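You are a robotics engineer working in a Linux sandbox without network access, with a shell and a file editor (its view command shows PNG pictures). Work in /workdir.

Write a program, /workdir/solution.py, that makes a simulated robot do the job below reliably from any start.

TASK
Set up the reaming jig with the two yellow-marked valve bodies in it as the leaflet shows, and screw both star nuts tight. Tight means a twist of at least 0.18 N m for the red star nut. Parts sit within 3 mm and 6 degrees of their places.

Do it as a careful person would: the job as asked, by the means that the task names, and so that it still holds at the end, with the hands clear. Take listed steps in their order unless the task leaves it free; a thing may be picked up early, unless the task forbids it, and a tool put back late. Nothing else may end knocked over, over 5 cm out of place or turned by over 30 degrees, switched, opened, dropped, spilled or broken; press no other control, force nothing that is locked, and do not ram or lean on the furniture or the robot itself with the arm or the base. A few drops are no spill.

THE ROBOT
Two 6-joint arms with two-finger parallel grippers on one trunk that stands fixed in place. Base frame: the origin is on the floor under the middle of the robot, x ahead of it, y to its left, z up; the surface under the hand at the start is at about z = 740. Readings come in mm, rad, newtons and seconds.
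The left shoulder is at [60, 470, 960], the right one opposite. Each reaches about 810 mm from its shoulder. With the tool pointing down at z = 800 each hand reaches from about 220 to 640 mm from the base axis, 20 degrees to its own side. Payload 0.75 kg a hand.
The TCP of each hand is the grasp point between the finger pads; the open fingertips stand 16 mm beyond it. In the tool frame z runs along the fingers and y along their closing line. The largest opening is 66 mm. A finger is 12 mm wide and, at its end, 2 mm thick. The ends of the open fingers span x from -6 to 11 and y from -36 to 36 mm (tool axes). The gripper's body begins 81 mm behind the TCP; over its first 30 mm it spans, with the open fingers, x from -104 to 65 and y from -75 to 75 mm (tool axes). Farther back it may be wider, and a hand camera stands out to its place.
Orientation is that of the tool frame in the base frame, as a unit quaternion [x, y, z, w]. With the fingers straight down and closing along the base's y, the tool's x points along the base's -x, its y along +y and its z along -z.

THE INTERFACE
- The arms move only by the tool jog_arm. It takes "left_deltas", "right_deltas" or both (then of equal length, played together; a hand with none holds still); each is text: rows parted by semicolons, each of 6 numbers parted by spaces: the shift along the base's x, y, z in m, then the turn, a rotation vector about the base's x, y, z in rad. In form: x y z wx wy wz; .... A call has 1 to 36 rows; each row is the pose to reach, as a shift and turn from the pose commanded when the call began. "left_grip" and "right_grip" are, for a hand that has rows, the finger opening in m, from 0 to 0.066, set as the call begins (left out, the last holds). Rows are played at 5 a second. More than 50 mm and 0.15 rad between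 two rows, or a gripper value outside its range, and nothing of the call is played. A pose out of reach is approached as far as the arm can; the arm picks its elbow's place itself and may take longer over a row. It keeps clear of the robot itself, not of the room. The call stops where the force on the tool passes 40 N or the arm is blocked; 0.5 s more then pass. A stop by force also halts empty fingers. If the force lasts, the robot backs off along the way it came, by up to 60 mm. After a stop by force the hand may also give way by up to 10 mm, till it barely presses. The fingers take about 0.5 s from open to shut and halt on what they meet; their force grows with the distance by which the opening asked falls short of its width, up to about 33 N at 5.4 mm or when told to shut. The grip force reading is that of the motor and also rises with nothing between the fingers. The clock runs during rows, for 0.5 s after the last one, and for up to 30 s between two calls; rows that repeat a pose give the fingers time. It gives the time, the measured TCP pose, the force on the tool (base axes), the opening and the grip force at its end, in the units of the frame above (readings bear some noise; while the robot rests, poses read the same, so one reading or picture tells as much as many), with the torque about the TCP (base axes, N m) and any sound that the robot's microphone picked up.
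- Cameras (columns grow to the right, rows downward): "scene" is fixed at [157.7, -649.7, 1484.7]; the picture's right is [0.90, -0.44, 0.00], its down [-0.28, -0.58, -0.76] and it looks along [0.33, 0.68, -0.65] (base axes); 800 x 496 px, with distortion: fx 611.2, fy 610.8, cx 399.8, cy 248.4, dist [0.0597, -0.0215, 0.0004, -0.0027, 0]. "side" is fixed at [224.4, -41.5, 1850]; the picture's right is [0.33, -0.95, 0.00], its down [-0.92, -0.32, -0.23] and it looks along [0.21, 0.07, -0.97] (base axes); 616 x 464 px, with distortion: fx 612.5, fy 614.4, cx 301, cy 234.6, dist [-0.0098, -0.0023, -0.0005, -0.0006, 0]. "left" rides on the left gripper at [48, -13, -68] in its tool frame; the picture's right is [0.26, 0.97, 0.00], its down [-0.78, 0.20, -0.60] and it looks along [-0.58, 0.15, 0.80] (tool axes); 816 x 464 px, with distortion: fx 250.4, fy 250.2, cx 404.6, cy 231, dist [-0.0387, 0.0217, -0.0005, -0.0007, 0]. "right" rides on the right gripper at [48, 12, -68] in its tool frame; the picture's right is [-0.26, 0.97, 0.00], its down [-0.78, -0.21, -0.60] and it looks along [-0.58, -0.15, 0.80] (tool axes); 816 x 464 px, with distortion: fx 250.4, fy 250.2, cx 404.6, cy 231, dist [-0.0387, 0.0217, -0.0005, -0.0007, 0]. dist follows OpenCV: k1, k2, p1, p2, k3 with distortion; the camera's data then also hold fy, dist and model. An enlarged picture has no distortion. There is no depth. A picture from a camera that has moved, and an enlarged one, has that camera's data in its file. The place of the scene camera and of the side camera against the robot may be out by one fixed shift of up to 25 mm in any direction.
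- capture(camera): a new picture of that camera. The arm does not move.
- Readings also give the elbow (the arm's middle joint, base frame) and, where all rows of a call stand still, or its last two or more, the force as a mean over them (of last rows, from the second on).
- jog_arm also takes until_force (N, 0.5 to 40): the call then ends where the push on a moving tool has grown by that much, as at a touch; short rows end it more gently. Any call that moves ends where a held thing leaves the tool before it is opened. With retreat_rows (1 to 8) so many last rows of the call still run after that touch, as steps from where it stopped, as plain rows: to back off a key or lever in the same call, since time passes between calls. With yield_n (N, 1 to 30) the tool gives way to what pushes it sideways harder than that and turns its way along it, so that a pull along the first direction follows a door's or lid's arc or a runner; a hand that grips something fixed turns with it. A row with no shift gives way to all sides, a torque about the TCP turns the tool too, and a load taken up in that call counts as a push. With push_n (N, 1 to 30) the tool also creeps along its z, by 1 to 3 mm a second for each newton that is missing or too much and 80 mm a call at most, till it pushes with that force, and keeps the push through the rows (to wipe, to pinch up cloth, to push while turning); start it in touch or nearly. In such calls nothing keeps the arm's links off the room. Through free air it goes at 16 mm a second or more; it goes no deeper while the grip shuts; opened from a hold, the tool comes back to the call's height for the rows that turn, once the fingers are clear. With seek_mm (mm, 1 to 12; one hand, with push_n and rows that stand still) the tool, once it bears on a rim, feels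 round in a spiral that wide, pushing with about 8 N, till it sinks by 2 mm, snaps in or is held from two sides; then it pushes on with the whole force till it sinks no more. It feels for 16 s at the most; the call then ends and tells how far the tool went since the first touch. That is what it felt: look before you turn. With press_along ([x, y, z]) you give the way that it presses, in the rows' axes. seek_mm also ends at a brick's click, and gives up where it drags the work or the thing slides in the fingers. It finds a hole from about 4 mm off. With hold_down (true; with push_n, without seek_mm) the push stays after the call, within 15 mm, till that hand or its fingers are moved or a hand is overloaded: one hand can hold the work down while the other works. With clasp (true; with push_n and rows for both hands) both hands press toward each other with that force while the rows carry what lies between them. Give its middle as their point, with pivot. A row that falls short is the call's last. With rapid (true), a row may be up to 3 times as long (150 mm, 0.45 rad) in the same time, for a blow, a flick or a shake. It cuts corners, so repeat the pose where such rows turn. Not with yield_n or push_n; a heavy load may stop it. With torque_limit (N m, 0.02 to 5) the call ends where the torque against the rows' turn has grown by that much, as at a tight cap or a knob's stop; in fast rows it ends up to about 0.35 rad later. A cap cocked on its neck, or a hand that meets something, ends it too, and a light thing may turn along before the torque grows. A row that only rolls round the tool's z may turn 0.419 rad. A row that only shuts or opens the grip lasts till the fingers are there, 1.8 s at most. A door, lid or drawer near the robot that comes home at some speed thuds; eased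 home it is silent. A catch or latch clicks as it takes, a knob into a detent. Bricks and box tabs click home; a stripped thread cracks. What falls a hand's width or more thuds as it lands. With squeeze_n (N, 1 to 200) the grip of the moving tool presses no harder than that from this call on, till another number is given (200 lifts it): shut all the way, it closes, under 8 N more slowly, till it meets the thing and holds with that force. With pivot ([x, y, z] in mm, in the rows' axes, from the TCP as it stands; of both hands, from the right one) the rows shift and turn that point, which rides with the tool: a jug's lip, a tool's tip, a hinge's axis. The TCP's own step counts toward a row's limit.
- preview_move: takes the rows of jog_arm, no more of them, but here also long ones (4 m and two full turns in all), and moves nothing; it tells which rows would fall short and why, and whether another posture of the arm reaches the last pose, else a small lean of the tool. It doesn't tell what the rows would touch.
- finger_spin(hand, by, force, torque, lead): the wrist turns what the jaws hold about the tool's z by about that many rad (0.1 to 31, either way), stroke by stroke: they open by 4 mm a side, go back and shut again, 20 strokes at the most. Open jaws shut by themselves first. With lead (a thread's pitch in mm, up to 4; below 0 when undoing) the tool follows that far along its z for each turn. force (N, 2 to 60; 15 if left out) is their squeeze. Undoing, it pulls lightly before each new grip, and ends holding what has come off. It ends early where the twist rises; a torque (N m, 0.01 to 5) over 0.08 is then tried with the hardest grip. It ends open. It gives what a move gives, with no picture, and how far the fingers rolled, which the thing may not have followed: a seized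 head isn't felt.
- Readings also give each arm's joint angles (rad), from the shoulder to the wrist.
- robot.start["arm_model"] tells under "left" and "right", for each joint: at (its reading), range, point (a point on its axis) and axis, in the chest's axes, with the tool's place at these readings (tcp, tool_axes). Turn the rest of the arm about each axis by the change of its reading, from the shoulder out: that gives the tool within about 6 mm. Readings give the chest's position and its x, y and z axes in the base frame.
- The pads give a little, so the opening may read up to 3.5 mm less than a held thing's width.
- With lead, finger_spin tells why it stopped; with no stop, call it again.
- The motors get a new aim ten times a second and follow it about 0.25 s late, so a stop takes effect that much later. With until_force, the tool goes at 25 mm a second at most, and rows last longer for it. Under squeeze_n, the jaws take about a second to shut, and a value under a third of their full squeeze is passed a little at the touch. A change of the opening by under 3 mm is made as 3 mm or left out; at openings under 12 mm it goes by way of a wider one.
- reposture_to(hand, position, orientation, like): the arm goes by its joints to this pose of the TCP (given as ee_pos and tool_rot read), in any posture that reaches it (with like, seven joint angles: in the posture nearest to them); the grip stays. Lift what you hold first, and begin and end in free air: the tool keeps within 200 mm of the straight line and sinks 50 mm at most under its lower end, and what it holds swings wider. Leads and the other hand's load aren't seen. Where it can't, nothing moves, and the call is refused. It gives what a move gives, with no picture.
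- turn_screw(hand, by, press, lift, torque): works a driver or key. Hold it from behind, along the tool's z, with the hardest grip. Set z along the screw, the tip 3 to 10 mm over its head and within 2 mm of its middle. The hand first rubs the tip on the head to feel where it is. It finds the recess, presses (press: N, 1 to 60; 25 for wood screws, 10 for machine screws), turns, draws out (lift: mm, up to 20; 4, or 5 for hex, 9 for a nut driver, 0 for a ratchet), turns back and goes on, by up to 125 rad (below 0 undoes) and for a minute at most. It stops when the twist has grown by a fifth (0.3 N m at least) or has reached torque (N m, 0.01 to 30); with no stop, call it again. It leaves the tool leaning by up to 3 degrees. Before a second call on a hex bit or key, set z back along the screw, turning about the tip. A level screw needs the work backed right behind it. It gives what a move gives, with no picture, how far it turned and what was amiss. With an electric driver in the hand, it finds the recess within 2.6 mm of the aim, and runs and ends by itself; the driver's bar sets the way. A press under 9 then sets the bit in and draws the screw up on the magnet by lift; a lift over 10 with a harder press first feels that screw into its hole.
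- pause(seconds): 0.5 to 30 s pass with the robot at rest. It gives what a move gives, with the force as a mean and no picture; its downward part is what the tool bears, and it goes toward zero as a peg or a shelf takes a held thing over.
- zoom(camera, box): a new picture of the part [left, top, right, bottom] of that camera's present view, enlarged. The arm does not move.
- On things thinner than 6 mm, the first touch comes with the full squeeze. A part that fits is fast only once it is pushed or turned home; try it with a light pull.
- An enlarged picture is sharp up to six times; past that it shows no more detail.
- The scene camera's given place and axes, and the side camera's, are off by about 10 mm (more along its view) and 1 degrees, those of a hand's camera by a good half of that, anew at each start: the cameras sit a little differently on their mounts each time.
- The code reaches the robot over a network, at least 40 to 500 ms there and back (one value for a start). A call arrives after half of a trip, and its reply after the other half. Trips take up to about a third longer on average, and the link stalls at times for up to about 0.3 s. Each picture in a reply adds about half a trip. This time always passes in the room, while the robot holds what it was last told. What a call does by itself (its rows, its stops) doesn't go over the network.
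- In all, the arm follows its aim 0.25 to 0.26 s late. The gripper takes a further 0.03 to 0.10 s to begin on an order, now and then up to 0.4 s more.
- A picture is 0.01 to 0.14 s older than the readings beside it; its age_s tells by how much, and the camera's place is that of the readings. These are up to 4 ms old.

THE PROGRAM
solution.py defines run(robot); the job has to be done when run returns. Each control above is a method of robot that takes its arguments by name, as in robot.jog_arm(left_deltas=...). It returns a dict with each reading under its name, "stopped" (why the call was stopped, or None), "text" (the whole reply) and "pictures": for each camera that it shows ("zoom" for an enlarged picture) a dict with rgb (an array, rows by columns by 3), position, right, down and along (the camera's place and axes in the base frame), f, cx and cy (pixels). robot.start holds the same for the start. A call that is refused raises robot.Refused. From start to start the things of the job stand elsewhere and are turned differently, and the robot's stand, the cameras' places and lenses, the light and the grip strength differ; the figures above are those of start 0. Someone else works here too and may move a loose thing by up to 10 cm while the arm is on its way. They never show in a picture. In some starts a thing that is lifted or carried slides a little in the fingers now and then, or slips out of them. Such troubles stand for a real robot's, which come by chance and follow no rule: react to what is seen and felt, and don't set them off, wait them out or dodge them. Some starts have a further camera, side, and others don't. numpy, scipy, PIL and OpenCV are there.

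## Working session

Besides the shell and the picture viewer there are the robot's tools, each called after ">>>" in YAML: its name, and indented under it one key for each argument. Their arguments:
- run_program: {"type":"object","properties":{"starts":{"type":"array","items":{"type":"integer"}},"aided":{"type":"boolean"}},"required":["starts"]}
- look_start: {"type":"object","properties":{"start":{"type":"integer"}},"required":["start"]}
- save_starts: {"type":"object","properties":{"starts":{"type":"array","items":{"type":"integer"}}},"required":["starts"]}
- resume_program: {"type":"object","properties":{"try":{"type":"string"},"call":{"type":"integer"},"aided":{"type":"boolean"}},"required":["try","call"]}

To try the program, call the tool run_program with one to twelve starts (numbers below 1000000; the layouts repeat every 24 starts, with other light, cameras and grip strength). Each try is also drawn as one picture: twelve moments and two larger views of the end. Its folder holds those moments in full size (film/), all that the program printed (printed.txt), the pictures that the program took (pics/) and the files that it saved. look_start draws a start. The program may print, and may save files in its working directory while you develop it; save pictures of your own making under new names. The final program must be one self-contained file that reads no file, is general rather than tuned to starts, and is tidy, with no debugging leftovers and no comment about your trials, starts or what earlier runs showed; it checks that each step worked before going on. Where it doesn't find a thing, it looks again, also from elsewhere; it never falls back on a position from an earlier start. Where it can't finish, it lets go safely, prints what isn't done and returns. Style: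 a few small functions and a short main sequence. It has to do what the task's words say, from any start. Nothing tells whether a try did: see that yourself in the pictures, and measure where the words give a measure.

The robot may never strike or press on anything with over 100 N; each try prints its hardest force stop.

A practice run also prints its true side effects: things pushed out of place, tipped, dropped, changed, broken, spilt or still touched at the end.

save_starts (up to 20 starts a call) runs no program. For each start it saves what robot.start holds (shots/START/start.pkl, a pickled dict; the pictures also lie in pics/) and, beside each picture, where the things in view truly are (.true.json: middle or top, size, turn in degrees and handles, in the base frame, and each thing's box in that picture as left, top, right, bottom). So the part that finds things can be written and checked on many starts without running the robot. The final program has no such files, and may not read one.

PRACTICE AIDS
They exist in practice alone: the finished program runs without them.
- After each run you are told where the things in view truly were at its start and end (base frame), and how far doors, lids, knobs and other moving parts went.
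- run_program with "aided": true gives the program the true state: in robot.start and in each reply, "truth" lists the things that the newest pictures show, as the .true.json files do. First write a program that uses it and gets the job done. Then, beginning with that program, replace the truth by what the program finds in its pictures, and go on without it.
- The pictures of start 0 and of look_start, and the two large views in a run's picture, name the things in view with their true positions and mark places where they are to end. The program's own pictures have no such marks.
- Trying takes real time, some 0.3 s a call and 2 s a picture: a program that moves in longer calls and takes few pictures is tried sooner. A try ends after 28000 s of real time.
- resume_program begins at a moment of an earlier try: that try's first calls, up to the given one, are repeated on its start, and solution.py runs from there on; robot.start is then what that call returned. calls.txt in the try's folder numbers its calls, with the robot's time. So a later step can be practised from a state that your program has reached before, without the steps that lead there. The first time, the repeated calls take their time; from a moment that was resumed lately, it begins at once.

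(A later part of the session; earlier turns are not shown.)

```bash
cd /workdir; cat src/h_work.py
```

```text
from g_bench import *  #dev


# ---------------------------------------------------------------- taking and putting

# Fingers that are told to shut all the way would shoot a slipping thing off the table.
SQUEEZE = 7.
AIMS = np.r_[np.zeros((2, 3)), ring(1.5, 0, 4), ring(2.8, 0, 6)]


def locate(bench, arm, thing):
    """Looks at a loose thing from close by, and fails if it is not where it was."""
    before = thing.place
    view = bench.look(arm)
    if thing not in bench.things:
        raise Trouble(f'the {thing.kind.name} has gone')
    height = apply(thing.place, thing.kind.corners)[:, 2].min() - TABLE
    guess, sink = (raised(thing.place, -height), 1.) if height < 4 else (thing.place, 2.)
    lean = .008 if thing.upright and (thing.kind is PILLAR or height < 4) else .05
    guesses = [(guess, 2.), (guess, 6.)]
    if thing.kind in (BUSH, NUT):
        guesses.append((guess @ pose(thing.kind.middle) @ UPSIDE_DOWN @ pose(-thing.kind.middle), 3.))
    fits = [refine(view, thing.kind, guess, bench.others(view, thing), slack, sink, lean) for guess, slack in guesses]
    log('  fits', *[share for _, share in fits])  #dev
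    place, share = max(fits, key=lambda fit: fit[1] + .1 * (fit is fits[0]))
    log('  locate', before, place, share)  #dev
    dev.snap(view, bench, 'locate', [Thing(thing.kind, place)], thing)  #dev
    if share < .45:
        bench.lose(thing)
        raise Trouble(f'the {thing.kind.name} does not show')
    thing.place, thing.doubt = thing.kind.turned(place, before), norm(apply(inv(camera(view)), thing.middle))
    moved = untwist(inv(before) @ thing.place)
    if norm(moved[:3]) > 10 or norm(moved[3:]) > 12 * DEG:
        raise Trouble(f'the {thing.kind.name} lies otherwise')


def take(bench, move):
    arm, thing, width, tool = move.arm, move.source.thing, move.width, move.take
    approach = inv(thing.place) @ tool
    hover = apply(thing.place, thing.kind.corners)[:, 2].max() + 14 - apply(tool, PAD)[2]
    outlook, points, wide = raised(tool, hover) @ pose((0, 0, -15)), bench.points(), min(66., width + 30)
    while room(arm, raised(outlook, -8), wide, points) < 5 and outlook[2, 3] < 1000:
        outlook = raised(outlook, 10)
    bench.travel(arm, outlook, wide)
    locate(bench, arm, thing)
    tool = thing.place @ approach
    if room(arm, tool, width + TAKING_PLAY, bench.points(thing)) < -1:
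        raise Trouble(f'something is in the way of the {thing.kind.name}')
    arm.slide(raised(tool, hover - 5), opening=width + TAKING_PLAY)
    arm.settle(raised(tool, hover - 5), 2., 4.)
    if norm(arm.miss(tool)[:2]) > 5:
        raise Trouble('the hand does not come to its place')
    arm.slide(raised(tool, 1))
    arm.settle(tool, 1.2, 1.2, tries=2)
    if arm.miss(tool)[2] < -1.2:
        tool = raised(tool, -arm.miss(tool)[2])
        arm.ease(raised(tool, .8))
    with suppress(Trouble):
        arm.grip(width - SQUEEZE)
    log('  gripped', arm.gap, width, arm.miss(tool))  #dev
    if arm.reply['stopped'] or arm.empty() or arm.gap > width + 3:
        arm.grip(width + TAKING_PLAY)
        arm.slide(raised(tool, hover))
        bench.lose(thing)
        raise Trouble(f'the {thing.kind.name} is not between the fingers')
    bench.things.remove(thing)
    arm.held, arm.grasp = thing, inv(arm.tool()) @ tool @ inv(move.grasp)
    arm.grasp[1, 3] = inv(move.grasp)[1, 3]
    arm.slide(raised(tool, move.source.rise))


def best_fit(view, kind, T, prior, moves, others, convincing):
    """Fits a thing from its expected pose and, if that does not convince, from other starts."""
    def fitted(start, reaches):
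        share, fit = fit_thing(view, kind, T, prior, reaches, others, start)
        moved = untwist(inv(T) @ fit)
        return share - .02 * math.sqrt(moved @ inv(prior) @ moved), fit
    fits = [fitted(T, (3, 2)), fitted(T, (7, 4, 2))]
    if max(score for score, _ in fits) < convincing:
        fits += [fitted(T @ move, (8, 4, 2)) for move in moves]
    return max(fits, key=lambda fit: fit[0])


def check_grasp(view):
    """Sees how the thing lies in the fingers, if it shows there."""
    arm = view.arm
    pads = inv(arm.grasp) @ pose(PAD)
    prior = adjoint(pads) @ spread(2.5, .7, 2.5, .02, .06, .03) @ adjoint(pads).T
    slips = [pads @ twist([x, 0, z, 0, pitch, 0]) @ inv(pads) for x, z, pitch in product((-4, 0, 4), (-4, 0, 4), (-.15, 0, .15))]
    share, T = best_fit(view, arm.held.kind, inv(arm.mount) @ arm.grasp, prior, slips, in_view(view, []), .8)
    d = untwist(pose(-PAD) @ arm.mount @ T @ inv(arm.grasp) @ pose(PAD)); log('  in hand', share, d[:3], np.degrees(d[3:]), arm.gap)  #dev
    if share > .35:
        arm.grasp = arm.mount @ T
    else:
        arm.held.doubt = np.inf
    return share > .35


def lower(arm, place, entry):
    """Lowers the held thing in light steps till it sinks no more. Gives how far above its place it stays."""
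    tool, foot = place @ inv(arm.grasp), apply(arm.grasp, (0, 0, arm.held.kind.corners[:, 2].min()))
    stalls = 0
    trace = []  #dev
    for _ in range(30):
        miss = arm.miss(tool, foot)
        height, inside = -miss[2], -miss[2] < entry - 2.5
        trace.append(miss)  #dev
        if height < 0 or stalls > (1 if not entry else 4 if inside else 2):
            break
        if height > entry + 4.5 or (entry and height > entry + 1 and norm(miss[:2]) > .9 and not stalls):
            level = max(min(entry + 3, height), height - 7)
        else:
            level = max(height - (6 if height < entry - 6 and not stalls else 3.2 + stalls / 2), -3)
        shift = (ring(1.2, 0, 3)[stalls % 3] * (stalls > 0) - miss * (.6, .6, 0)) * inside
        arm.slide(pose(shift) @ raised(tool, level), touching=level < entry + 1 or stalls > 0)
        stalls = stalls + 1 if level < height - 2 and height + arm.miss(tool, foot)[2] < .6 else 0
    log('  lower', *trace)  #dev
    return height


def let_go(bench, arm):
    """Opens the fingers where the thing stands, and lifts them off it."""
    thing, tool = arm.held, arm.tool()
    thing.place = tool @ arm.grasp
    bench.things.append(thing)
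    arm.held = None
    arm.grip(arm.gap + 2 + PUTTING_PLAY)
    top = apply(thing.place, thing.kind.corners)[:, 2].max()
    arm.slide(raised(tool, top + 16 - apply(tool, PAD)[2]))
    return thing


def put(bench, arm, place, tool, entry):
    """Carries the held thing to a place and lets it in, aiming anew where it stays on a rim."""
    kind, blocked = arm.held.kind, 0
    place = kind.turned(place, tool @ arm.grasp, kind.choice)
    bench.travel(arm, raised(place @ inv(arm.grasp), entry + 14))
    for offset in AIMS:
        view = bench.look(arm)
        if not check_grasp(view) and (entry or arm.empty()):
            raise Trouble(f'the {kind.name} does not show in the fingers')
        dev.snap(view, bench, 'above')  #dev
        seen = view.jig @ inv(bench.jig.place) @ place if view.jig is not None and entry else place
        if not entry and kind.shape.distance(apply(inv(place), bench.points())) < 5:
            raise Trouble('the place is not free')
        height = lower(arm, pose(offset) @ seen, entry)
        if height < max(.6 * entry, 3):
            return
        arm.slide(raised(place @ inv(arm.grasp), max(entry, height) + 8), touching=True)
        blocked += height > entry + 6
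        if blocked > 1:
            break
    raise Trouble(f'the {kind.name} does not go in')


def seen_in_seat(bench, arm, thing):
    """Looks at a thing in the jig. Gives the share of its edges found, its pose, and the pose that it should have."""
    kind, view = thing.kind, bench.look(arm)
    eye = camera(view) if view.jig is None else bench.jig.place @ inv(view.jig) @ camera(view)
    place = kind.turned(raised(bench.jig.place @ thing.seat, -thing.sunk), thing.place, kind.choice)
    middle = adjoint(pose(kind.middle))
    prior = middle @ spread(3, 3, 4, *[3 / kind.radius] * 3) @ middle.T
    cocked = [pose((x, y, 3.5), turn(y / kind.radius, -x / kind.radius, 0)) for x, y, _ in ring(4, 0, 4)]
    moves = [inv(place) @ thing.place, *cocked, *map(pose, ring(4, 7, 4))]
    share, T = best_fit(view, kind, inv(eye) @ place, prior, moves, bench.others(view, thing), .95)
    log('  seat', share, apply(inv(place) @ eye @ T, kind.middle) - kind.middle, np.degrees(tilt(place, eye @ T)))  #dev
    dev.snap(view, bench, 'seat', [Thing(kind, camera(view) @ T)], thing)  #dev
    return share, eye @ T, place


def check_seat(bench, arm, thing):
    """Looks, twice if need be, whether a thing sits in its seat; if not, it counts as loose where it is."""
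    for rise in (0, 25):
        if rise:
            arm.slide(raised(arm.tool(), rise) @ pose((12, 0, 0)))
        share, seen, place = seen_in_seat(bench, arm, thing)
        off = apply(seen, thing.kind.middle) - apply(place, thing.kind.middle)
        sight = apply(place, thing.kind.middle) - apply(arm.tool(), arm.mount[:3, 3])
        # Nothing can sit lower than its seat: that much of the offset is an error of distance.
        off -= min(off[2], 0) * sight / sight[2]
        if share > .45 and norm(off) < 3 and tilt(seen, place) < max(4 * DEG, 2.7 / thing.kind.radius):
            thing.place = place
            return
    thing.place, thing.seat = seen, None
    if share < .55:
        bench.lose(thing)
    raise Trouble(f'the {thing.kind.name} is not in its seat')


# ---------------------------------------------------------------- the star nuts

STEP, TWIST, WIDE = 10 * DEG, .33, 46.


def stroke_range(arm, place, grasp, points):
    """The longest stretch of yaws over which a hand can go round a nut's axis, from its clockwise end."""
    tools = [place @ spin(0, 0, k * STEP) @ grasp for k in range(36)]
    qs = [arm.solve(tool) for tool in tools]
    fine = [arm.allows(q, -.1) and np.abs(q - last).max() < .45 and arm.aloft(tool) and room(arm, tool, WIDE, points, 8) > 6
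            for tool, q, last in zip(tools, qs, np.roll(qs, 1, 0))]
    length, first = max(((fine * 2 + [False]).index(False, k) - k, k) for k in range(36))
    return first * STEP, (first + min(length - 1, 22)) * STEP


def plan_strokes(bench, nut):
    """The arm, the grasp and the stretch of yaws that suit a nut best."""
    place, points, plans = bench.jig.place @ nut.seat, bench.points(nut), []
    points = points[norm(points[:, :2] - place[:2, 3], axis=1) < 280]
    for arm, grasp in product(bench.arms, grasps(NUT)[0][:17]):
        low, high = stroke_range(arm, raised(place, -THREAD), grasp, points)
        plans.append(((high - low) * grasp[2, 2] ** 2, arm, grasp, low, high))
    merit, *plan = max(plans, key=lambda plan: plan[0])
    if merit <= 0:
        raise Trouble('no hand can turn the star nut')
    return plan


def swing(arm, place, grasp, start, end, sink=0.):
    """Takes the hand round a nut's axis."""
    shares = np.linspace(0, 1, math.ceil(abs(end - start) / .12) + 1)
    arm.follow([arm.solve(raised(place, -sink * t) @ spin(0, 0, start + t * (end - start)) @ grasp) for t in shares], touching=True)


def stroke(arm, nut, place, grasp, start, end, feel):
    """Grips a nut and turns it clockwise, feeling for the twist near the end of its way. Gives the greatest twist."""
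    tool = raised(place, -min(nut.sunk, THREAD)) @ spin(0, 0, start) @ grasp
    arm.slide(tool)
    arm.settle(tool, 1., 1., tries=3)
    arm.grip(0)
    if not 28 < arm.gap < 37:
        raise Trouble('the star nut is not between the fingers')
    yaw, felt = start, 0.
    while yaw > end + .01 and felt < TWIST:
        by = min(yaw - end, 1.5 * STEP if feel and nut.sunk > THREAD - 1 else 2 * PI)
        swing(arm, raised(place, -min(nut.sunk, THREAD) - 1.5), grasp, yaw, yaw - by, PITCH * by / (2 * PI))
        yaw, nut.sunk = yaw - by, nut.sunk + PITCH * by / (2 * PI)
        felt = max(felt, arm.reply[arm.name + '_wrist_torque'][2])
    log('  stroke', nut.sunk, inv(place) @ arm.tool() @ inv(grasp), felt, arm.gap)  #dev
    arm.grip(WIDE)
    swing(arm, raised(place, -min(nut.sunk, THREAD)), grasp, yaw, start)
    return felt


def screw(bench, nut, tight):
    """Screws a nut down to its washer, or on until the twist shows twice that it is tight."""
    recover(bench)
    arm, grasp, low, high = plan_strokes(bench, nut)
    log('NOTE screw', arm.name, np.degrees(tilt(grasp, DOWN)), np.degrees(high - low), nut.sunk)  #dev
    bench.travel(arm, raised(bench.jig.place @ nut.seat, 22) @ spin(0, 0, high) @ grasp, WIDE)
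    view = bench.look(arm)
    place = (bench.jig.place if view.jig is None else view.jig) @ nut.seat
    depth, twists = THREAD + (3 if tight else -.2), [0., 0.]
    while nut.sunk < depth - .01 and min(twists[-2:]) < TWIST:
        twists.append(stroke(arm, nut, place, grasp, high, max(low, high - (depth - nut.sunk) / PITCH * 2 * PI), tight))
    log('NOTE sunk', nut.sunk, *twists[-3:])  #dev
    nut.sunk = min(nut.sunk, THREAD + .5)
    arm.slide(raised(arm.tool(), 24))
    share, seen, place = seen_in_seat(bench, arm, nut)
    nut.place, high = place, seen[2, 3] - place[2, 3]
    if share > .4 and high > 3:
        nut.sunk = max(0., nut.sunk - high)
        raise Trouble('the star nut has not come down')
    # Weak fingers ride over the lobes of a tight nut a little short of the full twist.
    if share < .4 or (tight and sorted(twists[-4:])[-2] < TWIST - .06):
        raise Trouble('the star nut is not tight')


# ---------------------------------------------------------------- the job

def resting_places(bench, kind, points, rests):
    """Free poses in which a thing can be put down for a change of grasp, each with its depth of entry."""
    found = [(hole, kind.entry) for hole in bench.holes(kind) if kind is PILLAR]
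    free = (bench.bare > 0).astype(np.uint8)
    free[tuple(((points[:, :2] - bench.cells[0, 0, :2]) / 10).round().astype(int).clip(0, np.array(free.shape) - 1).T)] = 0
    space = 10 * cv2.distanceTransform(free, cv2.DIST_L2, 5) - min(kind.radius, 40)
    cost = norm(bench.cells - (340, 0, TABLE), axis=2) + 3 * np.maximum(50 - space, 0) + 1e4 * (space < 12)
    for number in range(7):
        spot = bench.cells[np.unravel_index(cost.argmin(), cost.shape)]
        cost += 1e4 * (norm(bench.cells - spot, axis=2) < 80)
        near = points[norm(points - spot, axis=1) < kind.radius + 100]
        for rest in rests if number < 4 else rests[:1]:
            for yaw in np.arange(0, (kind.period if rest[2, 2] > .9 else 2 * PI) - .01, PI / 4) if rest[2, 2] < .9 or kind.period else [0]:
                place = flat(*spot, yaw) @ rest
                if rest[2, 2] > -.9 and kind.shape.distance(apply(inv(place), near)) > 8:
                    found.append((place, 0.))
    return found


def obstacles(bench, without=None, after=None):
    """Points on what stands in the way now, or once the steps up to a kind are done."""
    kinds = STEPS[:STEPS.index(after) + 1] if after else []
    return np.concatenate([bench.points(without)] + [apply(bench.jig.place @ seat, kind.shape.skin()) for kind in kinds for seat in kind.seats])


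def source(bench, thing, after=None):
    entry = thing.kind.entry * (thing.middle[2] > TABLE + PLATE + 10)
    return Station(bench, thing.kind, thing.place, obstacles(bench, thing, after), entry, thing=thing)


def open_seats(bench, kind):
    return [seat for seat in kind.seats if not any(thing.seat is seat for thing in bench.built(kind))]


def plan(bench, things, seats, early=False):
    """For each seat, the first move on the best way of one of the things to it. Early, they go to a resting place first."""
    kind, sources = things[0].kind, [source(bench, thing) for thing in things]
    points = obstacles(bench, things[0] if len(things) == 1 else None, STEPS[STEPS.index(kind) - 1] if early and kind is not VEE else None)
    tipped = kind is PILLAR or not all(thing.upright for thing in things)
    places = resting_places(bench, kind, points, kind.rests if tipped else kind.rests[:1])
    for seat in seats:
        target = Station(bench, kind, bench.jig.place @ seat, points, kind.entry, PUTTING_PLAY, seat)
        if seat is seats[0] or kind is PILLAR:
            stops = [Station(bench, kind, place, points, entry) for place, entry in places if norm(place - target.place) > 1]
        move = route(sources, stops, target, not early)
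        if move:
            yield move, seat


def set_down(bench, arm):
    """Puts the held thing on a free place: upright if the grasp allows, else on another face, else as it hangs."""
    kind, points = arm.held.kind, bench.points()
    rests = [*kind.rests, kind.rest(pose(axes=(arm.tool() @ arm.grasp)[:3, :3]))]
    places = [(place @ spin(0, 0, 2 * PI * k / kind.turns), entry) for place, entry in resting_places(bench, kind, points, rests)
              for k in range(kind.turns) if not entry or arm.held.doubt < np.inf]
    tools = np.array([place for place, _ in places]).reshape(-1, 4, 4) @ inv(arm.grasp)
    ranks = [np.isclose([rest[2, 2] for rest in rests], place[2, 2], atol=1e-4).argmax() for place, _ in places]
    costs = strain(arm, tools, 28) + bench.grudge(arm, tools) + 10 * np.array(ranks)
    for k in np.argsort(costs)[:np.count_nonzero(costs < np.inf)]:
        if room(arm, tools[k], arm.gap + PUTTING_PLAY, points) > 4:
            bench.failures.append((arm, tools[k]))
            put(bench, arm, places[k][0], tools[k], places[k][1])
            bench.failures.pop()
            return let_go(bench, arm)
    raise Trouble(f'no place for the {kind.name}')


def recover(bench):
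    """After a failed move: frees the hands, and finds what has fallen."""
    for arm in bench.arms:
        if arm.held and arm.empty():
            arm.held.place = arm.tool() @ arm.grasp
            log('NOTE lost', arm.held.place)  #dev
            bench.lose(arm.held)
            arm.held = None
        if arm.held:
            set_down(bench, arm)
    if bench.fallen:
        bench.search(bench.fallen)


def review(bench, thing, seat):
    """Looks from the side whether a thing sits in a seat, and counts it as built in or as loose accordingly."""
    with suppress(Trouble):
        arm = bench.look_at(thing.middle, 0, 35 * DEG, 140).arm
        thing.seat = seat
        check_seat(bench, arm, thing)


def carry(bench, move):
    """Takes a thing from one station to another."""
    thing, arm, tool = move.source.thing, move.arm, move.take
    log('MOVE', thing.kind.name, thing.place, 'relay' if move.target.seat is None else move.target.seat[:2, 3], move.target.place, arm.name, move.width, move.cost, move.take, move.put)  #dev
    bench.last = origin = thing.middle
    try:
        take(bench, move)
        tool = move.put
        put(bench, arm, move.target.place, tool, move.target.entry)
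    except Trouble:
        if norm(thing.middle - origin) < 10 and not (arm.held and arm.empty()):
            bench.failures.append((arm, tool))
        raise
    let_go(bench, arm)
    if move.target.seat is not None:
        thing.seat = move.target.seat
        check_seat(bench, arm, thing)


def move_aside(bench, things):
    """Takes the first of these things that can be moved to a resting place."""
    for thing in things:
        for move, _ in plan(bench, [thing], open_seats(bench, thing.kind)[:1], early=True):
            carry(bench, move)
            return True
    return False


def fetch_early(bench, kind):
    """Brings out from behind the jig what could hardly be reached over it after this step."""
    def barred(thing):
        return source(bench, thing, thing.kind).ease() > 4 and source(bench, thing, kind).ease() > source(bench, thing).ease() + 1

    recover(bench)
    for _ in range(4):
        near = [thing for thing in bench.loose() if thing.kind in STEPS and thing.kind is not PILLAR
                and norm(thing.middle - bench.jig.middle) < 260 and barred(thing)]
        if not move_aside(bench, sorted(near, key=lambda thing: source(bench, thing).ease())):
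            return


def build(bench, kind):
    """Brings one more thing of a kind into the jig; the hardest seat comes first."""
    dev.save(bench)  #dev
    recover(bench)
    bench.search(kind)
    for thing, seat in product(bench.loose(kind), open_seats(bench, kind)):
        if thing.upright and norm(thing.middle - apply(bench.jig.place @ seat, kind.middle)) < 7:
            review(bench, thing, seat)
    seats = open_seats(bench, kind)
    things = sorted(bench.loose(kind), key=lambda thing: thing.doubt)[:len(seats)]
    things = [thing for thing in things if bench.floor(thing.middle) > TABLE][:1] or things
    if seats and not things:
        raise Barred(f'no {kind.name} was found')
    for _ in range(4 if seats else 0):
        move, seat = max(plan(bench, things, seats), key=lambda planned: planned[0].cost, default=(None, None))
        if not move:
            near = [other for other in bench.loose() if other.kind in STEPS[2:] and 1 < norm(other.middle - things[0].middle) < 150]
            if not move_aside(bench, sorted(near, key=lambda other: norm(other.middle - things[0].middle))):
                raise Barred(f'no hand can take the {kind.name}')
            break
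        carry(bench, move)
        if move.target.seat is not None:
            return
        things, seats = [move.source.thing], [seat]
    if seats:
        raise Trouble(f'a {kind.name} is not at its seat yet')


def insist(tries, step, *arguments):
    """Repeats a step till it works."""
    for left in reversed(range(tries)):
        try:
            return step(*arguments)
        except Trouble as trouble:
            log('TROUBLE', trouble)  #dev
            if not left:
                raise


def take_out(bench, thing):
    """Moves a thing from the jig to a resting place."""
    recover(bench)
    thing.seat = None
    if thing in bench.things and bench.floor(thing.middle) > TABLE:
        move_aside(bench, [thing])


def step_back(bench, kind, barred):
    """Undoes what may be in the way of a step: a support that is out of its seat, or the bridge over a fallen thing."""
    log('NOTE step back', kind.name, barred)  #dev
    if kind in (VALVE, BRIDGE):
        for thing in bench.loose(kind):
            insist(3, take_out, bench, thing)
        for thing in bench.built(VEE if kind is VALVE else VALVE):
            if all(norm(thing.middle - other.middle) > 55 for other in bench.built(kind)):
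                review(bench, thing, thing.seat)
    elif barred and bench.built(BRIDGE) and not bench.built(NUT):
        for thing in bench.built(WASHER) + bench.built(BUSH) + bench.built(BRIDGE):
            insist(3, take_out, bench, thing)
        bench.last, bench.fallen = bench.jig.middle, kind
        recover(bench)


def fill(bench, kind):
    """Fills the seats of a kind."""
    if open_seats(bench, kind):
        with suppress(Trouble):
            insist(4, fetch_early, bench, kind)
    while open_seats(bench, kind):
        insist(4, build, bench, kind)


def assemble(bench):
    """Goes through the leaflet's steps, and through them again where one keeps failing."""
    for left in reversed(range(5)):
        try:
            for kind in STEPS:
                fill(bench, kind)
            return
        except Trouble as trouble:
            if not left:
                raise
            with suppress(Trouble):
                step_back(bench, kind, isinstance(trouble, Barred) and left % 2 == 0)


def withdraw(bench):
    """Sets down what the hands hold and takes them clear."""
    with suppress(Trouble):
        insist(3, recover, bench)
    for arm in bench.arms if bench.jig else ():
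        with suppress(Trouble):
            insist(3, bench.travel_alone, arm, arm.parking)


def job(bench):
    bench.survey()
    assemble(bench)
    # One nut screwed home alone would tip the bridge, so both are run down before either is tightened.
    first, second = bench.built(NUT)
    for nut, tight in ((first, False), (second, True), (first, True)):
        dev.save(bench)  #dev
        insist(3, screw, bench, nut, tight)


def run(robot):
    bench = Bench(robot)
    try:
        job(bench)
    except Trouble as trouble:
        missing = [kind.name for kind in STEPS if len(bench.built(kind)) < len(kind.seats)]
        print(f'Not done: {trouble}. Still to go in: {", ".join(missing) or "nothing"}; the star nuts are not both tight.')
    withdraw(bench)
```

```bash
cd /workdir; cat src/g_bench.py
```

```text
from f_plan import *  #dev


# ---------------------------------------------------------------- the bench

SURVEY = [(290, 420, 1040, -15, -5), (470, 400, 1040, -15, 3), (540, 300, 1050, -15, 12), (500, 130, 1040, -15, 15),
          (470, 170, 1010, -75, 8), (380, 120, 1030, -20, 0), (290, 100, 1030, -15, -5)]
SURVEY_CHANGES = [(0, 0), (40, -25), (-30, 20)]
LOOSE = [FULL_RACK, VEE, VALVE, BRIDGE, BUSH, WASHER, NUT]


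class Bench:
    """The two arms, and what they have seen of the table."""

    def __init__(self, robot):
        self.arms = tuple(Arm(robot, name) for name in SIDES)
        self.arms[0].partner, self.arms[1].partner = self.arms[::-1]
        self.jig, self.things, self.failures = None, [], []
        self.last, self.fallen, self.upset, self.swings = np.array([450., 0, TABLE]), None, set(), [0, .6, -.6]
        self.cells = np.stack(np.meshgrid(np.arange(200., 1000, 10), np.arange(-850., 850, 10), [TABLE], indexing='ij'), -1)[:, :, 0]
        self.bare, self.taken, self.pale = np.zeros((3, *self.cells.shape[:2]))

    def loose(self, kind=None):
        return [thing for thing in self.things if thing.seat is None and kind in (None, thing.kind)]

    def built(self, kind=None):
        return [thing for thing in self.things if thing.seat is not None and kind in (None, thing.kind)]

    def complete(self, kind):
        return len(self.loose(kind) + self.built(kind)) >= len(kind.seats)

    def holes(self, kind):
        """The seats and rack holes for a kind that are not known to be filled."""
        places = [self.jig.place @ seat for seat in kind.seats]
        places += [rack.place @ hole for rack in self.loose(RACK) for hole in RACK_HOLES if kind is PILLAR]
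        return [place for place in places
                if all(norm(thing.place[:3, 3] - place[:3, 3]) > 15 for thing in self.things if thing.kind is kind)]

    def on_table(self, point):
        return (np.abs(apply(inv(self.jig.place), point))[:2] < (600, 380)).all()

    def floor(self, point):
        """The height of the bridge, the jig's plate or the table under a point."""
        for thing, size, top in [(bridge, (146, 20), 12) for bridge in self.built(BRIDGE)] + [(self.jig, (150, 50), 0)]:
            if (np.abs(apply(inv(thing.place), point))[:2] < size).all() and point[2] > thing.place[2, 3]:
                return thing.place[2, 3] + top
        return TABLE

    def grudge(self, arm, tools):
        """An extra cost for tool poses like those at which an arm has failed."""
        return sum(3. * (norm(tools[..., :3, 3] - T[:3, 3], axis=-1) < 25) * ((tools * T)[..., :3, :3].sum((-1, -2)) > 2.9)
                   for failed, T in self.failures if failed is arm)

    def carried(self, view):
        return [Thing(view.arm.held.kind, view.arm.tool(view.q) @ view.arm.grasp)] if view.arm.held else []

    def others(self, view, *things):
        """What may hide these things in a picture."""
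        return in_view(view, [t for t in (self.jig, *self.things, *self.carried(view)) if t not in things])

    def walls(self):
        """Points round whatever large things stand behind the jig; the white leaflet leans back."""
        blocked = (self.taken > 0) & (self.bare == 0) & (self.cells[..., 0] > self.jig.place[0, 3] + 50)
        blocked = cv2.morphologyEx(blocked.astype(np.uint8), cv2.MORPH_OPEN, np.ones((5, 5), np.uint8))
        rim = blocked > cv2.erode(blocked, np.ones((5, 5), np.uint8))
        lean = .52 * (cv2.blur(self.pale * blocked, (7, 7)) > .4 * cv2.blur(self.taken * blocked, (7, 7)))[rim]
        return np.concatenate([self.cells[rim] + np.outer(lean, (height, 0, 0)) + (0, 0, height) for height in range(0, 261, 10)])

    def points(self, without=None):
        """Points on all that the hand must keep off."""
        things = [thing for thing in (self.jig, *self.things) if thing is not without]
        return np.concatenate([self.walls()] + [apply(thing.place, thing.kind.shape.skin()) for thing in things])

    def note(self, view):
        """Brings the loose things up to date with a picture."""
        masks, back = colours(view), inv(camera(view))
        known = [self.jig, *self.built(), *self.carried(view)]
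        hidden = covered(view, in_view(view, known), 3)
        for thing in self.loose():
            whole = view.outline(thing.kind.shape, back @ thing.place)
            shown = whole & ~hidden
            if shown.sum() > max(40, .6 * whole.sum()) and view.inside(view.pixels(apply(back, thing.middle)), 8):
                if masks['mat'][shown].mean() > .85:
                    log('  gone', thing.kind.name, thing.place)  #dev
                    self.things.remove(thing)
                elif masks[thing.kind.colour][shown].mean() > .7 and thing.doubt < 1.3 * norm(apply(back, thing.middle)):
                    known += [thing] * (thing.kind not in (RACK, PILLAR))
        for new in sightings(view, masks, [kind for kind in LOOSE if kind not in self.upset], known):
            if new.kind is not FULL_RACK:
                self.enter(new)
            elif self.enter(Thing(RACK, new.place, new.doubt)):
                for hole in RACK_HOLES:
                    place, share = refine(view, PILLAR, new.place @ hole, in_view(view, known), 1.5, 1.)
                    if share > .45:
                        self.enter(Thing(PILLAR, place, new.doubt))

    def chart(self, view):
        """Counts for each cell of the table how often it showed bare mat, something else, and something pale."""
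        masks, hidden = colours(view), covered(view, self.others(view), 4)
        seen = apply(inv(camera(view)), self.cells)
        uv = view.pixels(seen)
        ok = view.inside(uv) & (norm(seen, axis=2) < 2.2 * np.minimum(seen[..., 2], camera(view)[2, 3] - TABLE))
        u, v = (uv * ok[..., None]).round().astype(int).transpose(2, 0, 1)
        self.bare += ok & ~hidden[v, u] & (cv2.erode(masks['mat'].view(np.uint8), np.ones((3, 3), np.uint8)) > 0)[v, u]
        self.taken += ok & ~hidden[v, u] & ~masks['mat'][v, u]
        self.pale += ok & ~hidden[v, u] & masks['steel'][v, u]

    def enter(self, new):
        """Takes a sighting into the list of things, unless a better one or a much larger thing holds its place."""
        rivals = [thing for thing in self.loose()
                  if thing.kind is new.kind is RACK or thing.overlaps(new) and {thing.kind, new.kind} != {RACK, PILLAR}]
        if not self.on_table(new.middle) or any(thing.doubt * new.kind.radius < new.doubt * thing.kind.radius for thing in rivals):
            return False
        same = next((thing for thing in rivals if thing.kind is new.kind), None)
        self.things = [thing for thing in self.things if thing is same or thing not in rivals]
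        if same:
            same.place, same.doubt = new.kind.turned(new.place, same.place), new.doubt
        else:
            log('  new', new.kind.name, new.place, new.doubt, [t.kind.name for t in rivals])  #dev
            self.things.append(new)
        return True

    def align(self, view, reach=8):
        """Calibrates an arm on the jig with the pillars and the bridge that are in it."""
        firm, shape = self.built(PILLAR) + self.built(BRIDGE), Shape().add(JIG.shape, np.eye(4))
        for thing in firm:
            shape.add(thing.kind.shape, thing.seat)
        return calibrate(view, self.jig.place, shape, self.others(view, self.jig, *firm), reach)

    def look(self, arm):
        """Takes a picture and learns from it. view.jig is the jig as the hand now reckons it, if it shows."""
        view = arm.look()
        view.jig = self.align(view)
        self.note(view)
        self.chart(view)
        return view

    def clear(self, arm, q, points, gap):
        """Whether the hand and its load can travel at these joint angles."""
        tool = raised(arm.tool(q), -15)
        near = points[norm(points[:, :2] - tool[:2, 3], axis=1) < 260]
        if arm.held:
            kind, place = arm.held.kind, tool @ arm.grasp
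            if apply(place, kind.corners)[:, 2].min() < TABLE + 10 or kind.shape.distance(apply(inv(place), near), 10) < 8:
                return False
        return (arm.held or tool[2, 3] > TABLE + 65) and room(arm, tool, gap, near, 10) > 8 and arm.aloft(tool)

    def travel(self, arm, goal, opening=None):
        """Takes a hand to a tool pose; the other hand makes way first."""
        if norm(arm.partner.tool()[:3, 3] - arm.partner.parking[:3, 3]) > 60:
            self.travel_alone(arm.partner, arm.partner.parking)
        self.travel_alone(arm, goal, opening)

    def travel_alone(self, arm, goal, opening=None):
        """Takes a hand up, across no higher than the things below it require, and down."""
        points, gap = self.points(), max(arm.gap, opening or 0)

        def least_level(q):
            for level in np.arange(min(arm.tool(q)[2, 3], 1090), 1100, 15):
                if self.clear(arm, arm.lifted(q, level), points, gap):
                    return level
            raise Trouble('no free way')

        def column(q, level):
            foot = arm.tool(q)[2, 3]
            return [arm.lifted(q, z) for z in np.linspace(foot, level, math.ceil(abs(level - foot) / 30) + 1)]

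        way = [arm.q, *arm.pace(arm.q, arm.solve(goal), 20)]
        steps = np.arange(len(way))
        levels = ([least_level(q) for q in way] - 14 * (np.abs(steps - steps[:, None]) - 2).clip(0)).max(1)
        up, down = column(way[0], levels[0])[1:], column(way[-1], levels[-1])[-2::-1]
        if up and (opening is not None or arm.adrift):
            arm.follow(up, 30)
            up = []
        if arm.adrift:
            with suppress(Trouble):
                arm.repose(arm.q - arm.give(arm.q)[0])
        arm.follow(up + [arm.lifted(q, level) for q, level in zip(way, levels)][1:], opening=opening, touching=True)
        arm.follow(down or way[-1:], 25, hold=2)

    def calibrate(self, arm):
        """Looks the table over from high up until the jig shows, and calibrates the arm on it."""
        views = []
        for shift, swing in SURVEY_CHANGES:
            for x, y, z, yaw, lean in SURVEY:
                tool = tool_pose((x + shift, y * arm.side, z), (yaw + swing) * DEG * arm.side, lean * DEG)
                arm.follow([np.clip(arm.solve(tool), LOWEST - .15, HIGHEST)], hold=2)
                views.append(arm.look())
            arm.follow([arm.solve(arm.parking)])
            arm.mount = find_mount(views)
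            found = find_jig(views)
            if found:
                break
        else:
            raise Trouble('the jig was not found')
        best, T = found
        if self.jig is None:
            seen = camera(best) @ T
            self.jig = Thing(JIG, flat(*seen[:2, 3], TABLE + PLATE, math.atan2(seen[1, 0], seen[0, 0])))
            log('jig', self.jig.place)  #dev
        calibrate(best, self.jig.place, JIG.shape, in_view(best, []), 4, T)
        for view in sorted(views, key=lambda view: norm(view.q - best.q))[1:]:
            self.align(view, 16)
        log(arm.name, np.degrees(arm.errors[:6]), arm.errors[6:12])  #dev
        return views

    def survey(self):
        for arm in self.arms:
            arm.repose(arm.solve(raised(arm.parking, 30)))
        views = [view for arm in self.arms for view in self.calibrate(arm)]
        for step, view in product((self.note, self.chart), views):
            step(view)
        for kind in STEPS:
            self.search(kind)

    def look_at(self, spot, swing, slant, distance):
        """Looks at a spot with the nearer hand, slanting from above and turned from its outward direction."""
        arm, points = self.arms[int(spot[1] < 0)], self.points()
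        outward = math.atan2(spot[1] - 470 * arm.side, spot[0] - 60) + swing
        eye = apply(flat(*spot, outward), distance * np.array([-math.sin(slant), 0, math.cos(slant)]))
        tool = tool_pose(eye, outward, slant - 18 * DEG) @ pose(-arm.mount[:3, 3])
        for rise in range(0, 200, 15):
            q = np.clip(arm.solve(raised(tool, rise), .8), LOWEST, HIGHEST)
            if self.clear(arm, q, points, 66.):
                self.travel(arm, arm.tool(q), 66.)
                return self.look(arm)
        raise Trouble('no place to look from')

    def strangers(self, view, kind):
        """The patches of a kind's colour and size, on the mat or the jig, that no known thing accounts for."""
        masks, back, under = colours(view), inv(camera(view)), [self.jig, *self.built(BRIDGE)]
        hidden, mask = covered(view, [*self.others(view, *under), (studs_shape(), back @ self.jig.place)], 3), masks[kind.colour]
        jig, bridge = view.outline(JIG.shape, back @ self.jig.place, 2), covered(view, in_view(view, under[1:]), 2)
        if kind.colour == 'brass':
            mask = mask | masks['metal'] & ~jig
        if kind.colour == 'steel':
            mask = grown(shrunk(mask & (shrunk(bridge, 4) | ~bridge & ~jig), 1), 1)
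            mask = shrunk(grown(mask | marks(view, back @ self.jig.place) & ~grown(hidden | bridge, 2), 5), 5)
        for blob in blobs(mask, hidden, 5):
            spots = [spot_of(view, blob, TABLE + height + 10) for height in (PLATE + BRIDGE_TOP, PLATE, 0)]
            spot = next((spot for spot in spots if self.floor(spot) > spot[2] - 15), spots[-1])
            around = grown(blob, 7) & ~grown(blob, 3) & ~hidden
            scale = apply(back, spot)[2] / view.focal[0]
            sized = .2 < np.count_nonzero(blob) * (scale / kind.radius) ** 2 < 8 and shrunk(blob, int(3.5 / max(scale, .1))).any()
            apart = np.count_nonzero((masks['mat'] | jig | bridge) & around) > .65 * np.count_nonzero(around) + 10
            if sized and apart and self.on_table(spot) and masks[kind.colour][blob].mean() > .04:
                yield spot, Sight(view, blob, hidden | bridge & (spot is not spots[0]), self.others(view))

    def check_stands(self, view, kind):
        """Takes in steel things that no colour sets off: one in a hole, or a pillar that mirrors the mat but for its collar."""
        others, stands = self.others(view), self.holes(kind)
        if kind is PILLAR:
            collars = [blob for blob in blobs(colours(view)['steel'], covered(view, others, 3)) if np.count_nonzero(blob) < 1500]
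            stands += [flat(*spot_of(view, collar, TABLE + 19)[:2], TABLE) @ kind.rests[0] for collar in collars]
        for stand in stands:
            seen = apply(inv(camera(view)) @ stand, kind.middle)
            if norm(seen) < 330 and view.inside(view.pixels(seen), 30) and not self.complete(kind):
                place, share = refine(view, kind, stand, others, 1.5, 1.)
                log('NOTE stand', stand, share, norm(seen)) if share > .5 else 0  #dev
                if share > .6:
                    self.enter(Thing(kind, place, norm(seen)))

    def examine(self, kind, spot, glimpse, side):
        """Looks at a patch from three sides, first from where it showed, and takes in the thing that lies there in whatever way."""
        sights = []
        for swing in sorted((0, .9, -.9), key=lambda swing: abs(swing - side)):
            with suppress(Trouble):
                view = self.look_at(spot, swing, 42 * DEG, 220)
                dev.snap(view, self, 'examine')  #dev
                near = [sight for place, sight in self.strangers(view, kind) if norm(place - spot) < 25 + kind.radius]
                sights += sorted(near, key=lambda sight: -np.count_nonzero(sight.blob))[:1]
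            if not sights:
                return
        score, place = pose_from(kind, sights if sights[1:] else [*sights, glimpse], self.floor(spot))
        log('NOTE examined', len(sights), score, place, None if place is None else place[2, :3], dev.truth(kind, place))  #dev
        if score > .6:
            self.things.append(Thing(kind, place))
            dev.snap(sights[-1].view, self, 'found')  #dev

    def lose(self, thing):
        """Forgets where a thing is. From now on, those of its kind are not taken to stand upright."""
        self.things = [other for other in self.things if other is not thing]
        self.last, self.fallen = thing.middle, thing.kind
        self.upset |= {thing.kind} - {BRIDGE, WASHER}

    def search(self, kind):
        """Looks for the missing things of a kind, first where one was last and then all over the table."""
        jig, near, examined = self.jig.place[:3, 3], np.r_[self.last[:2], TABLE], []
        spots = [(near, 0, 280), (near, .8, 330), (near, -.8, 330)]
        side = math.copysign(1, near[1])
        spots += [(jig + (20, 120 * end, 0), -.8 * end, 260) for end in (side, -side) if self.fallen]
        spots += [(jig + (x, y * side, -PLATE), self.swings[0], 350) for y in (110, 330, -110, -330) for x in (-130, 110)]
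        for spot, swing, distance in spots:
            if self.complete(kind):
                break
            with suppress(Trouble):
                view = self.look_at(np.maximum(spot, (330, -700, 0)), swing, 22 * DEG, distance)
                dev.snap(view, self, 'search')  #dev
                if kind.colour == 'steel':
                    self.check_stands(view, kind)
                for place, sight in sorted(self.strangers(view, kind), key=lambda stranger: norm(stranger[0] - near))[:2]:
                    if not self.complete(kind) and all(norm(place - other) > 20 for other in examined):
                        examined.append(place)
                        self.examine(kind, place, sight, swing)
        else:
            self.swings = np.roll(self.swings, 1)
            self.upset -= {kind} if self.fallen is None else set()
        self.fallen = None
```

```bash
cd /workdir; for s in 146 151 156 158 164; do echo "== $s"; grep -h "NOTE\|TROUBLE" runs/037_start$s/log.txt | cut -c1-140 | tail -n +13 | awk '{k=$3" "$4" "$5" "$6" "$7" "$8; if(k!=p) print; p=k}' | tail -32; done
```

```text
== 146
 530   997 NOTE DROP [447.5 52.0 831.4]
 532  1000 TROUBLE dropped
 532  1000 NOTE lost <418.3 39.3 805.2 y15.1 t0.1>
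 545  1021 NOTE examined 3 0.87 <448.1 52.1 739.5 y-0.0 t0.2> [0.0 0.0 1.0] ([434.0, 43.0, 751.0], -176.0)
 623  1172 NOTE DROP [449.6 64.9 841.2]
 625  1175 TROUBLE dropped
 625  1175 NOTE lost <475.9 44.1 870.6 y-20.8 t7.0>
 638  1200 NOTE examined 3 0.95 <422.7 136.0 760.9 y-0.0 t0.1> [0.0 -0.0 -1.0] ([409.0, 126.0, 751.0], -123.0)
 645  1220 NOTE ease
 681  1280 TROUBLE the guide bush does not show
 694  1304 NOTE examined 3 0.78 <388.8 116.3 753.4 y48.2 t89.9> [-1.0 0.0 0.0] ([381.0, 115.0, 755.0], 136.0)
 730  1385 NOTE DROP [404.2 49.3 814.7]
 732  1388 TROUBLE dropped
 732  1388 NOTE lost <436.1 32.8 839.9 y18.6 t0.2>
 766  1458 TROUBLE no hand can take the washer
 766  1458 NOTE step back washer False
 766  1458 TROUBLE no hand can take the washer
 766  1458 NOTE step back washer True
 886  1679 NOTE DROP [439.2 121.5 817.6]
 888  1682 TROUBLE dropped
 888  1682 NOTE lost <459.8 91.9 847.0 y33.7 t10.5>
 901  1705 NOTE examined 3 0.96 <392.3 98.1 762.2 y-0.0 t0.1> [0.0 -0.0 -1.0] ([378.0, 88.0, 751.0], -2.0)
 905  1722 TROUBLE the arm fell short
 995  1894 NOTE DROP [446.5 22.6 839.9]
 997  1897 TROUBLE dropped
 997  1897 NOTE lost <473.6 6.0 871.2 y-4.4 t0.8>
1013  1933 NOTE examined 3 0.83 <468.6 12.3 750.3 y-94.8 t72.3> [-0.4 0.9 0.3] ([452.0, 3.0, 752.0], -113.0)
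1035  1973 TROUBLE no hand can take the washer
1035  1973 NOTE step back washer False
1035  1973 TROUBLE no hand can take the washer
1035  1973 NOTE FAILED no hand can take the washer
1039  1994 NOTE end
== 151
 548  1038 NOTE examined 1 0.66 <555.9 -187.6 834.2 y13.1 t52.5> [0.6 0.6 0.6] ([536.0, -208.0, 847.0], -47.0)
 562  1068 TROUBLE the guide bush does not show in the fingers
 575  1089 TROUBLE the guide bush has gone
 588  1112 NOTE examined 3 0.94 <348.4 -178.6 761.4 y0.0 t0.2> [0.0 0.0 -1.0] ([338.0, -168.0, 751.0], 14.0)
 598  1140 NOTE DROP [342.7 -186.8 804.1]
 600  1143 TROUBLE dropped
 600  1143 NOTE step back guide bush False
 600  1143 NOTE lost <325.1 -188.5 808.2 y-1.1 t21.1>
 604  1149 NOTE stand <532.2 -203.3 825.0 y-87.2 t0.0> 0.56 326.90
 614  1167 NOTE examined 3 0.96 <327.6 -185.3 761.5 y0.0 t0.1> [0.0 0.0 -1.0] ([316.0, -173.0, 751.0], 13.0)
 639  1227 NOTE DROP [469.1 -140.7 839.3]
 641  1230 TROUBLE dropped
 641  1230 NOTE lost <483.9 -147.6 869.2 y116.6 t86.8>
 654  1253 NOTE examined 3 0.76 <451.0 -283.6 752.9 y26.9 t89.9> [-1.0 0.0 0.0] ([444.0, -272.0, 754.0], 108.0)
 681  1315 NOTE ease
 747  1421 NOTE DROP [669.5 -326.4 797.0]
 749  1424 TROUBLE dropped
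 749  1424 NOTE lost <646.3 -308.2 824.1 y6.7 t0.4>
 826  1546 NOTE DONE
 830  1558 NOTE end
== 156
 253   525 NOTE DROP [365.3 16.5 788.5]
 255   528 TROUBLE dropped
 255   528 NOTE lost <358.7 -12.9 771.7 y-45.4 t0.2>
 268   557 NOTE examined 1 0.92 <377.9 -8.5 747.1 y-27.2 t89.9> [0.0 1.0 -0.0] ([371.0, -12.0, 747.0], 150.0)
 321   678 NOTE ease
 408   851 TROUBLE the guide pillar does not show
 414   870 NOTE stand <296.3 115.9 754.0 y0.0 t0.0> 0.93 230.04
 500  1029 TROUBLE the valve body has gone
 531  1082 NOTE DROP [368.3 -88.4 832.6]
 533  1085 TROUBLE dropped
 533  1085 NOTE lost <382.4 -79.6 843.2 y5.9 t13.6>
 543  1100 NOTE examined 2 0.56 <356.0 -64.6 743.5 y32.6 t1.0> [-0.0 -0.0 1.0] ([364.0, -79.0, 779.0], 20.0)
 550  1122 TROUBLE the bridge plate does not show
 560  1138 NOTE examined 1 0.64 <342.1 -92.7 745.3 y25.0 t0.2> [-0.0 0.0 1.0] ([364.0, -79.0, 779.0], 20.0)
 560  1138 TROUBLE no hand can take the bridge plate
 560  1138 NOTE step back bridge plate True
 569  1179 TROUBLE no hand can take the bridge plate
 569  1179 NOTE step back bridge plate False
 578  1220 TROUBLE no hand can take the bridge plate
 578  1220 NOTE step back bridge plate True
 587  1262 TROUBLE no hand can take the bridge plate
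 587  1262 NOTE step back bridge plate False
 596  1304 TROUBLE no hand can take the bridge plate
 596  1304 NOTE FAILED no hand can take the bridge plate
 600  1345 NOTE end
== 158
 392   766 NOTE DROP [468.4 249.9 831.5]
 394   769 TROUBLE dropped
 394   769 NOTE lost <480.5 237.0 833.6 y147.4 t19.2>
 407   790 NOTE examined 2 0.46 <418.0 322.0 787.3 y130.0 t67.4> [-0.3 -0.9 -0.4] ([466.0, 262.0, 781.0], 131.0)
 410   807 TROUBLE the bridge plate does not show
 424   832 NOTE ease
 468   919 TROUBLE the guide bush has gone
 523  1004 NOTE ease
 527  1011 NOTE DROP [412.3 93.8 811.3]
 529  1014 TROUBLE dropped
 529  1014 NOTE lost <423.3 90.2 811.3 y-55.2 t27.9>
 536  1026 TROUBLE the washer does not show
 550  1057 NOTE step back washer False
 557  1074 TROUBLE the washer does not show
 618  1176 NOTE step back washer False
 625  1188 TROUBLE the washer does not show
 646  1225 NOTE step back washer False
 653  1238 TROUBLE the washer does not show
 674  1282 NOTE step back washer False
 681  1298 TROUBLE the washer does not show
 702  1347 NOTE FAILED the washer does not show
 710  1364 NOTE end
== 164
 267   524 NOTE ease
 271   531 NOTE DROP [596.1 346.5 787.4]
 273   534 TROUBLE dropped
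 273   534 NOTE lost <588.4 340.6 790.6 y-101.5 t77.7>
 286   557 NOTE examined 3 0.80 <588.2 344.1 748.5 y-0.1 t86.3> [-1.0 -0.0 -0.1] ([542.0, 343.0, 749.0], -112.0)
 293   579 NOTE ease
 342   677 NOTE DROP [506.9 79.1 873.9]
 344   680 TROUBLE dropped
 344   680 NOTE lost <527.0 100.3 875.9 y-81.2 t2.2>
 394   779 NOTE missing [613.0 -16.0 765.0] [72.0 -88.0 166.0]
 476   964 NOTE ease
 542  1109 TROUBLE no valve body was found
 693  1459 NOTE step back valve body True
 756  1592 TROUBLE no valve body was found
 908  1939 NOTE step back valve body False
 976  2085 TROUBLE no valve body was found
1130  2437 NOTE step back valve body True
1151  2477 NOTE LIMIT
```

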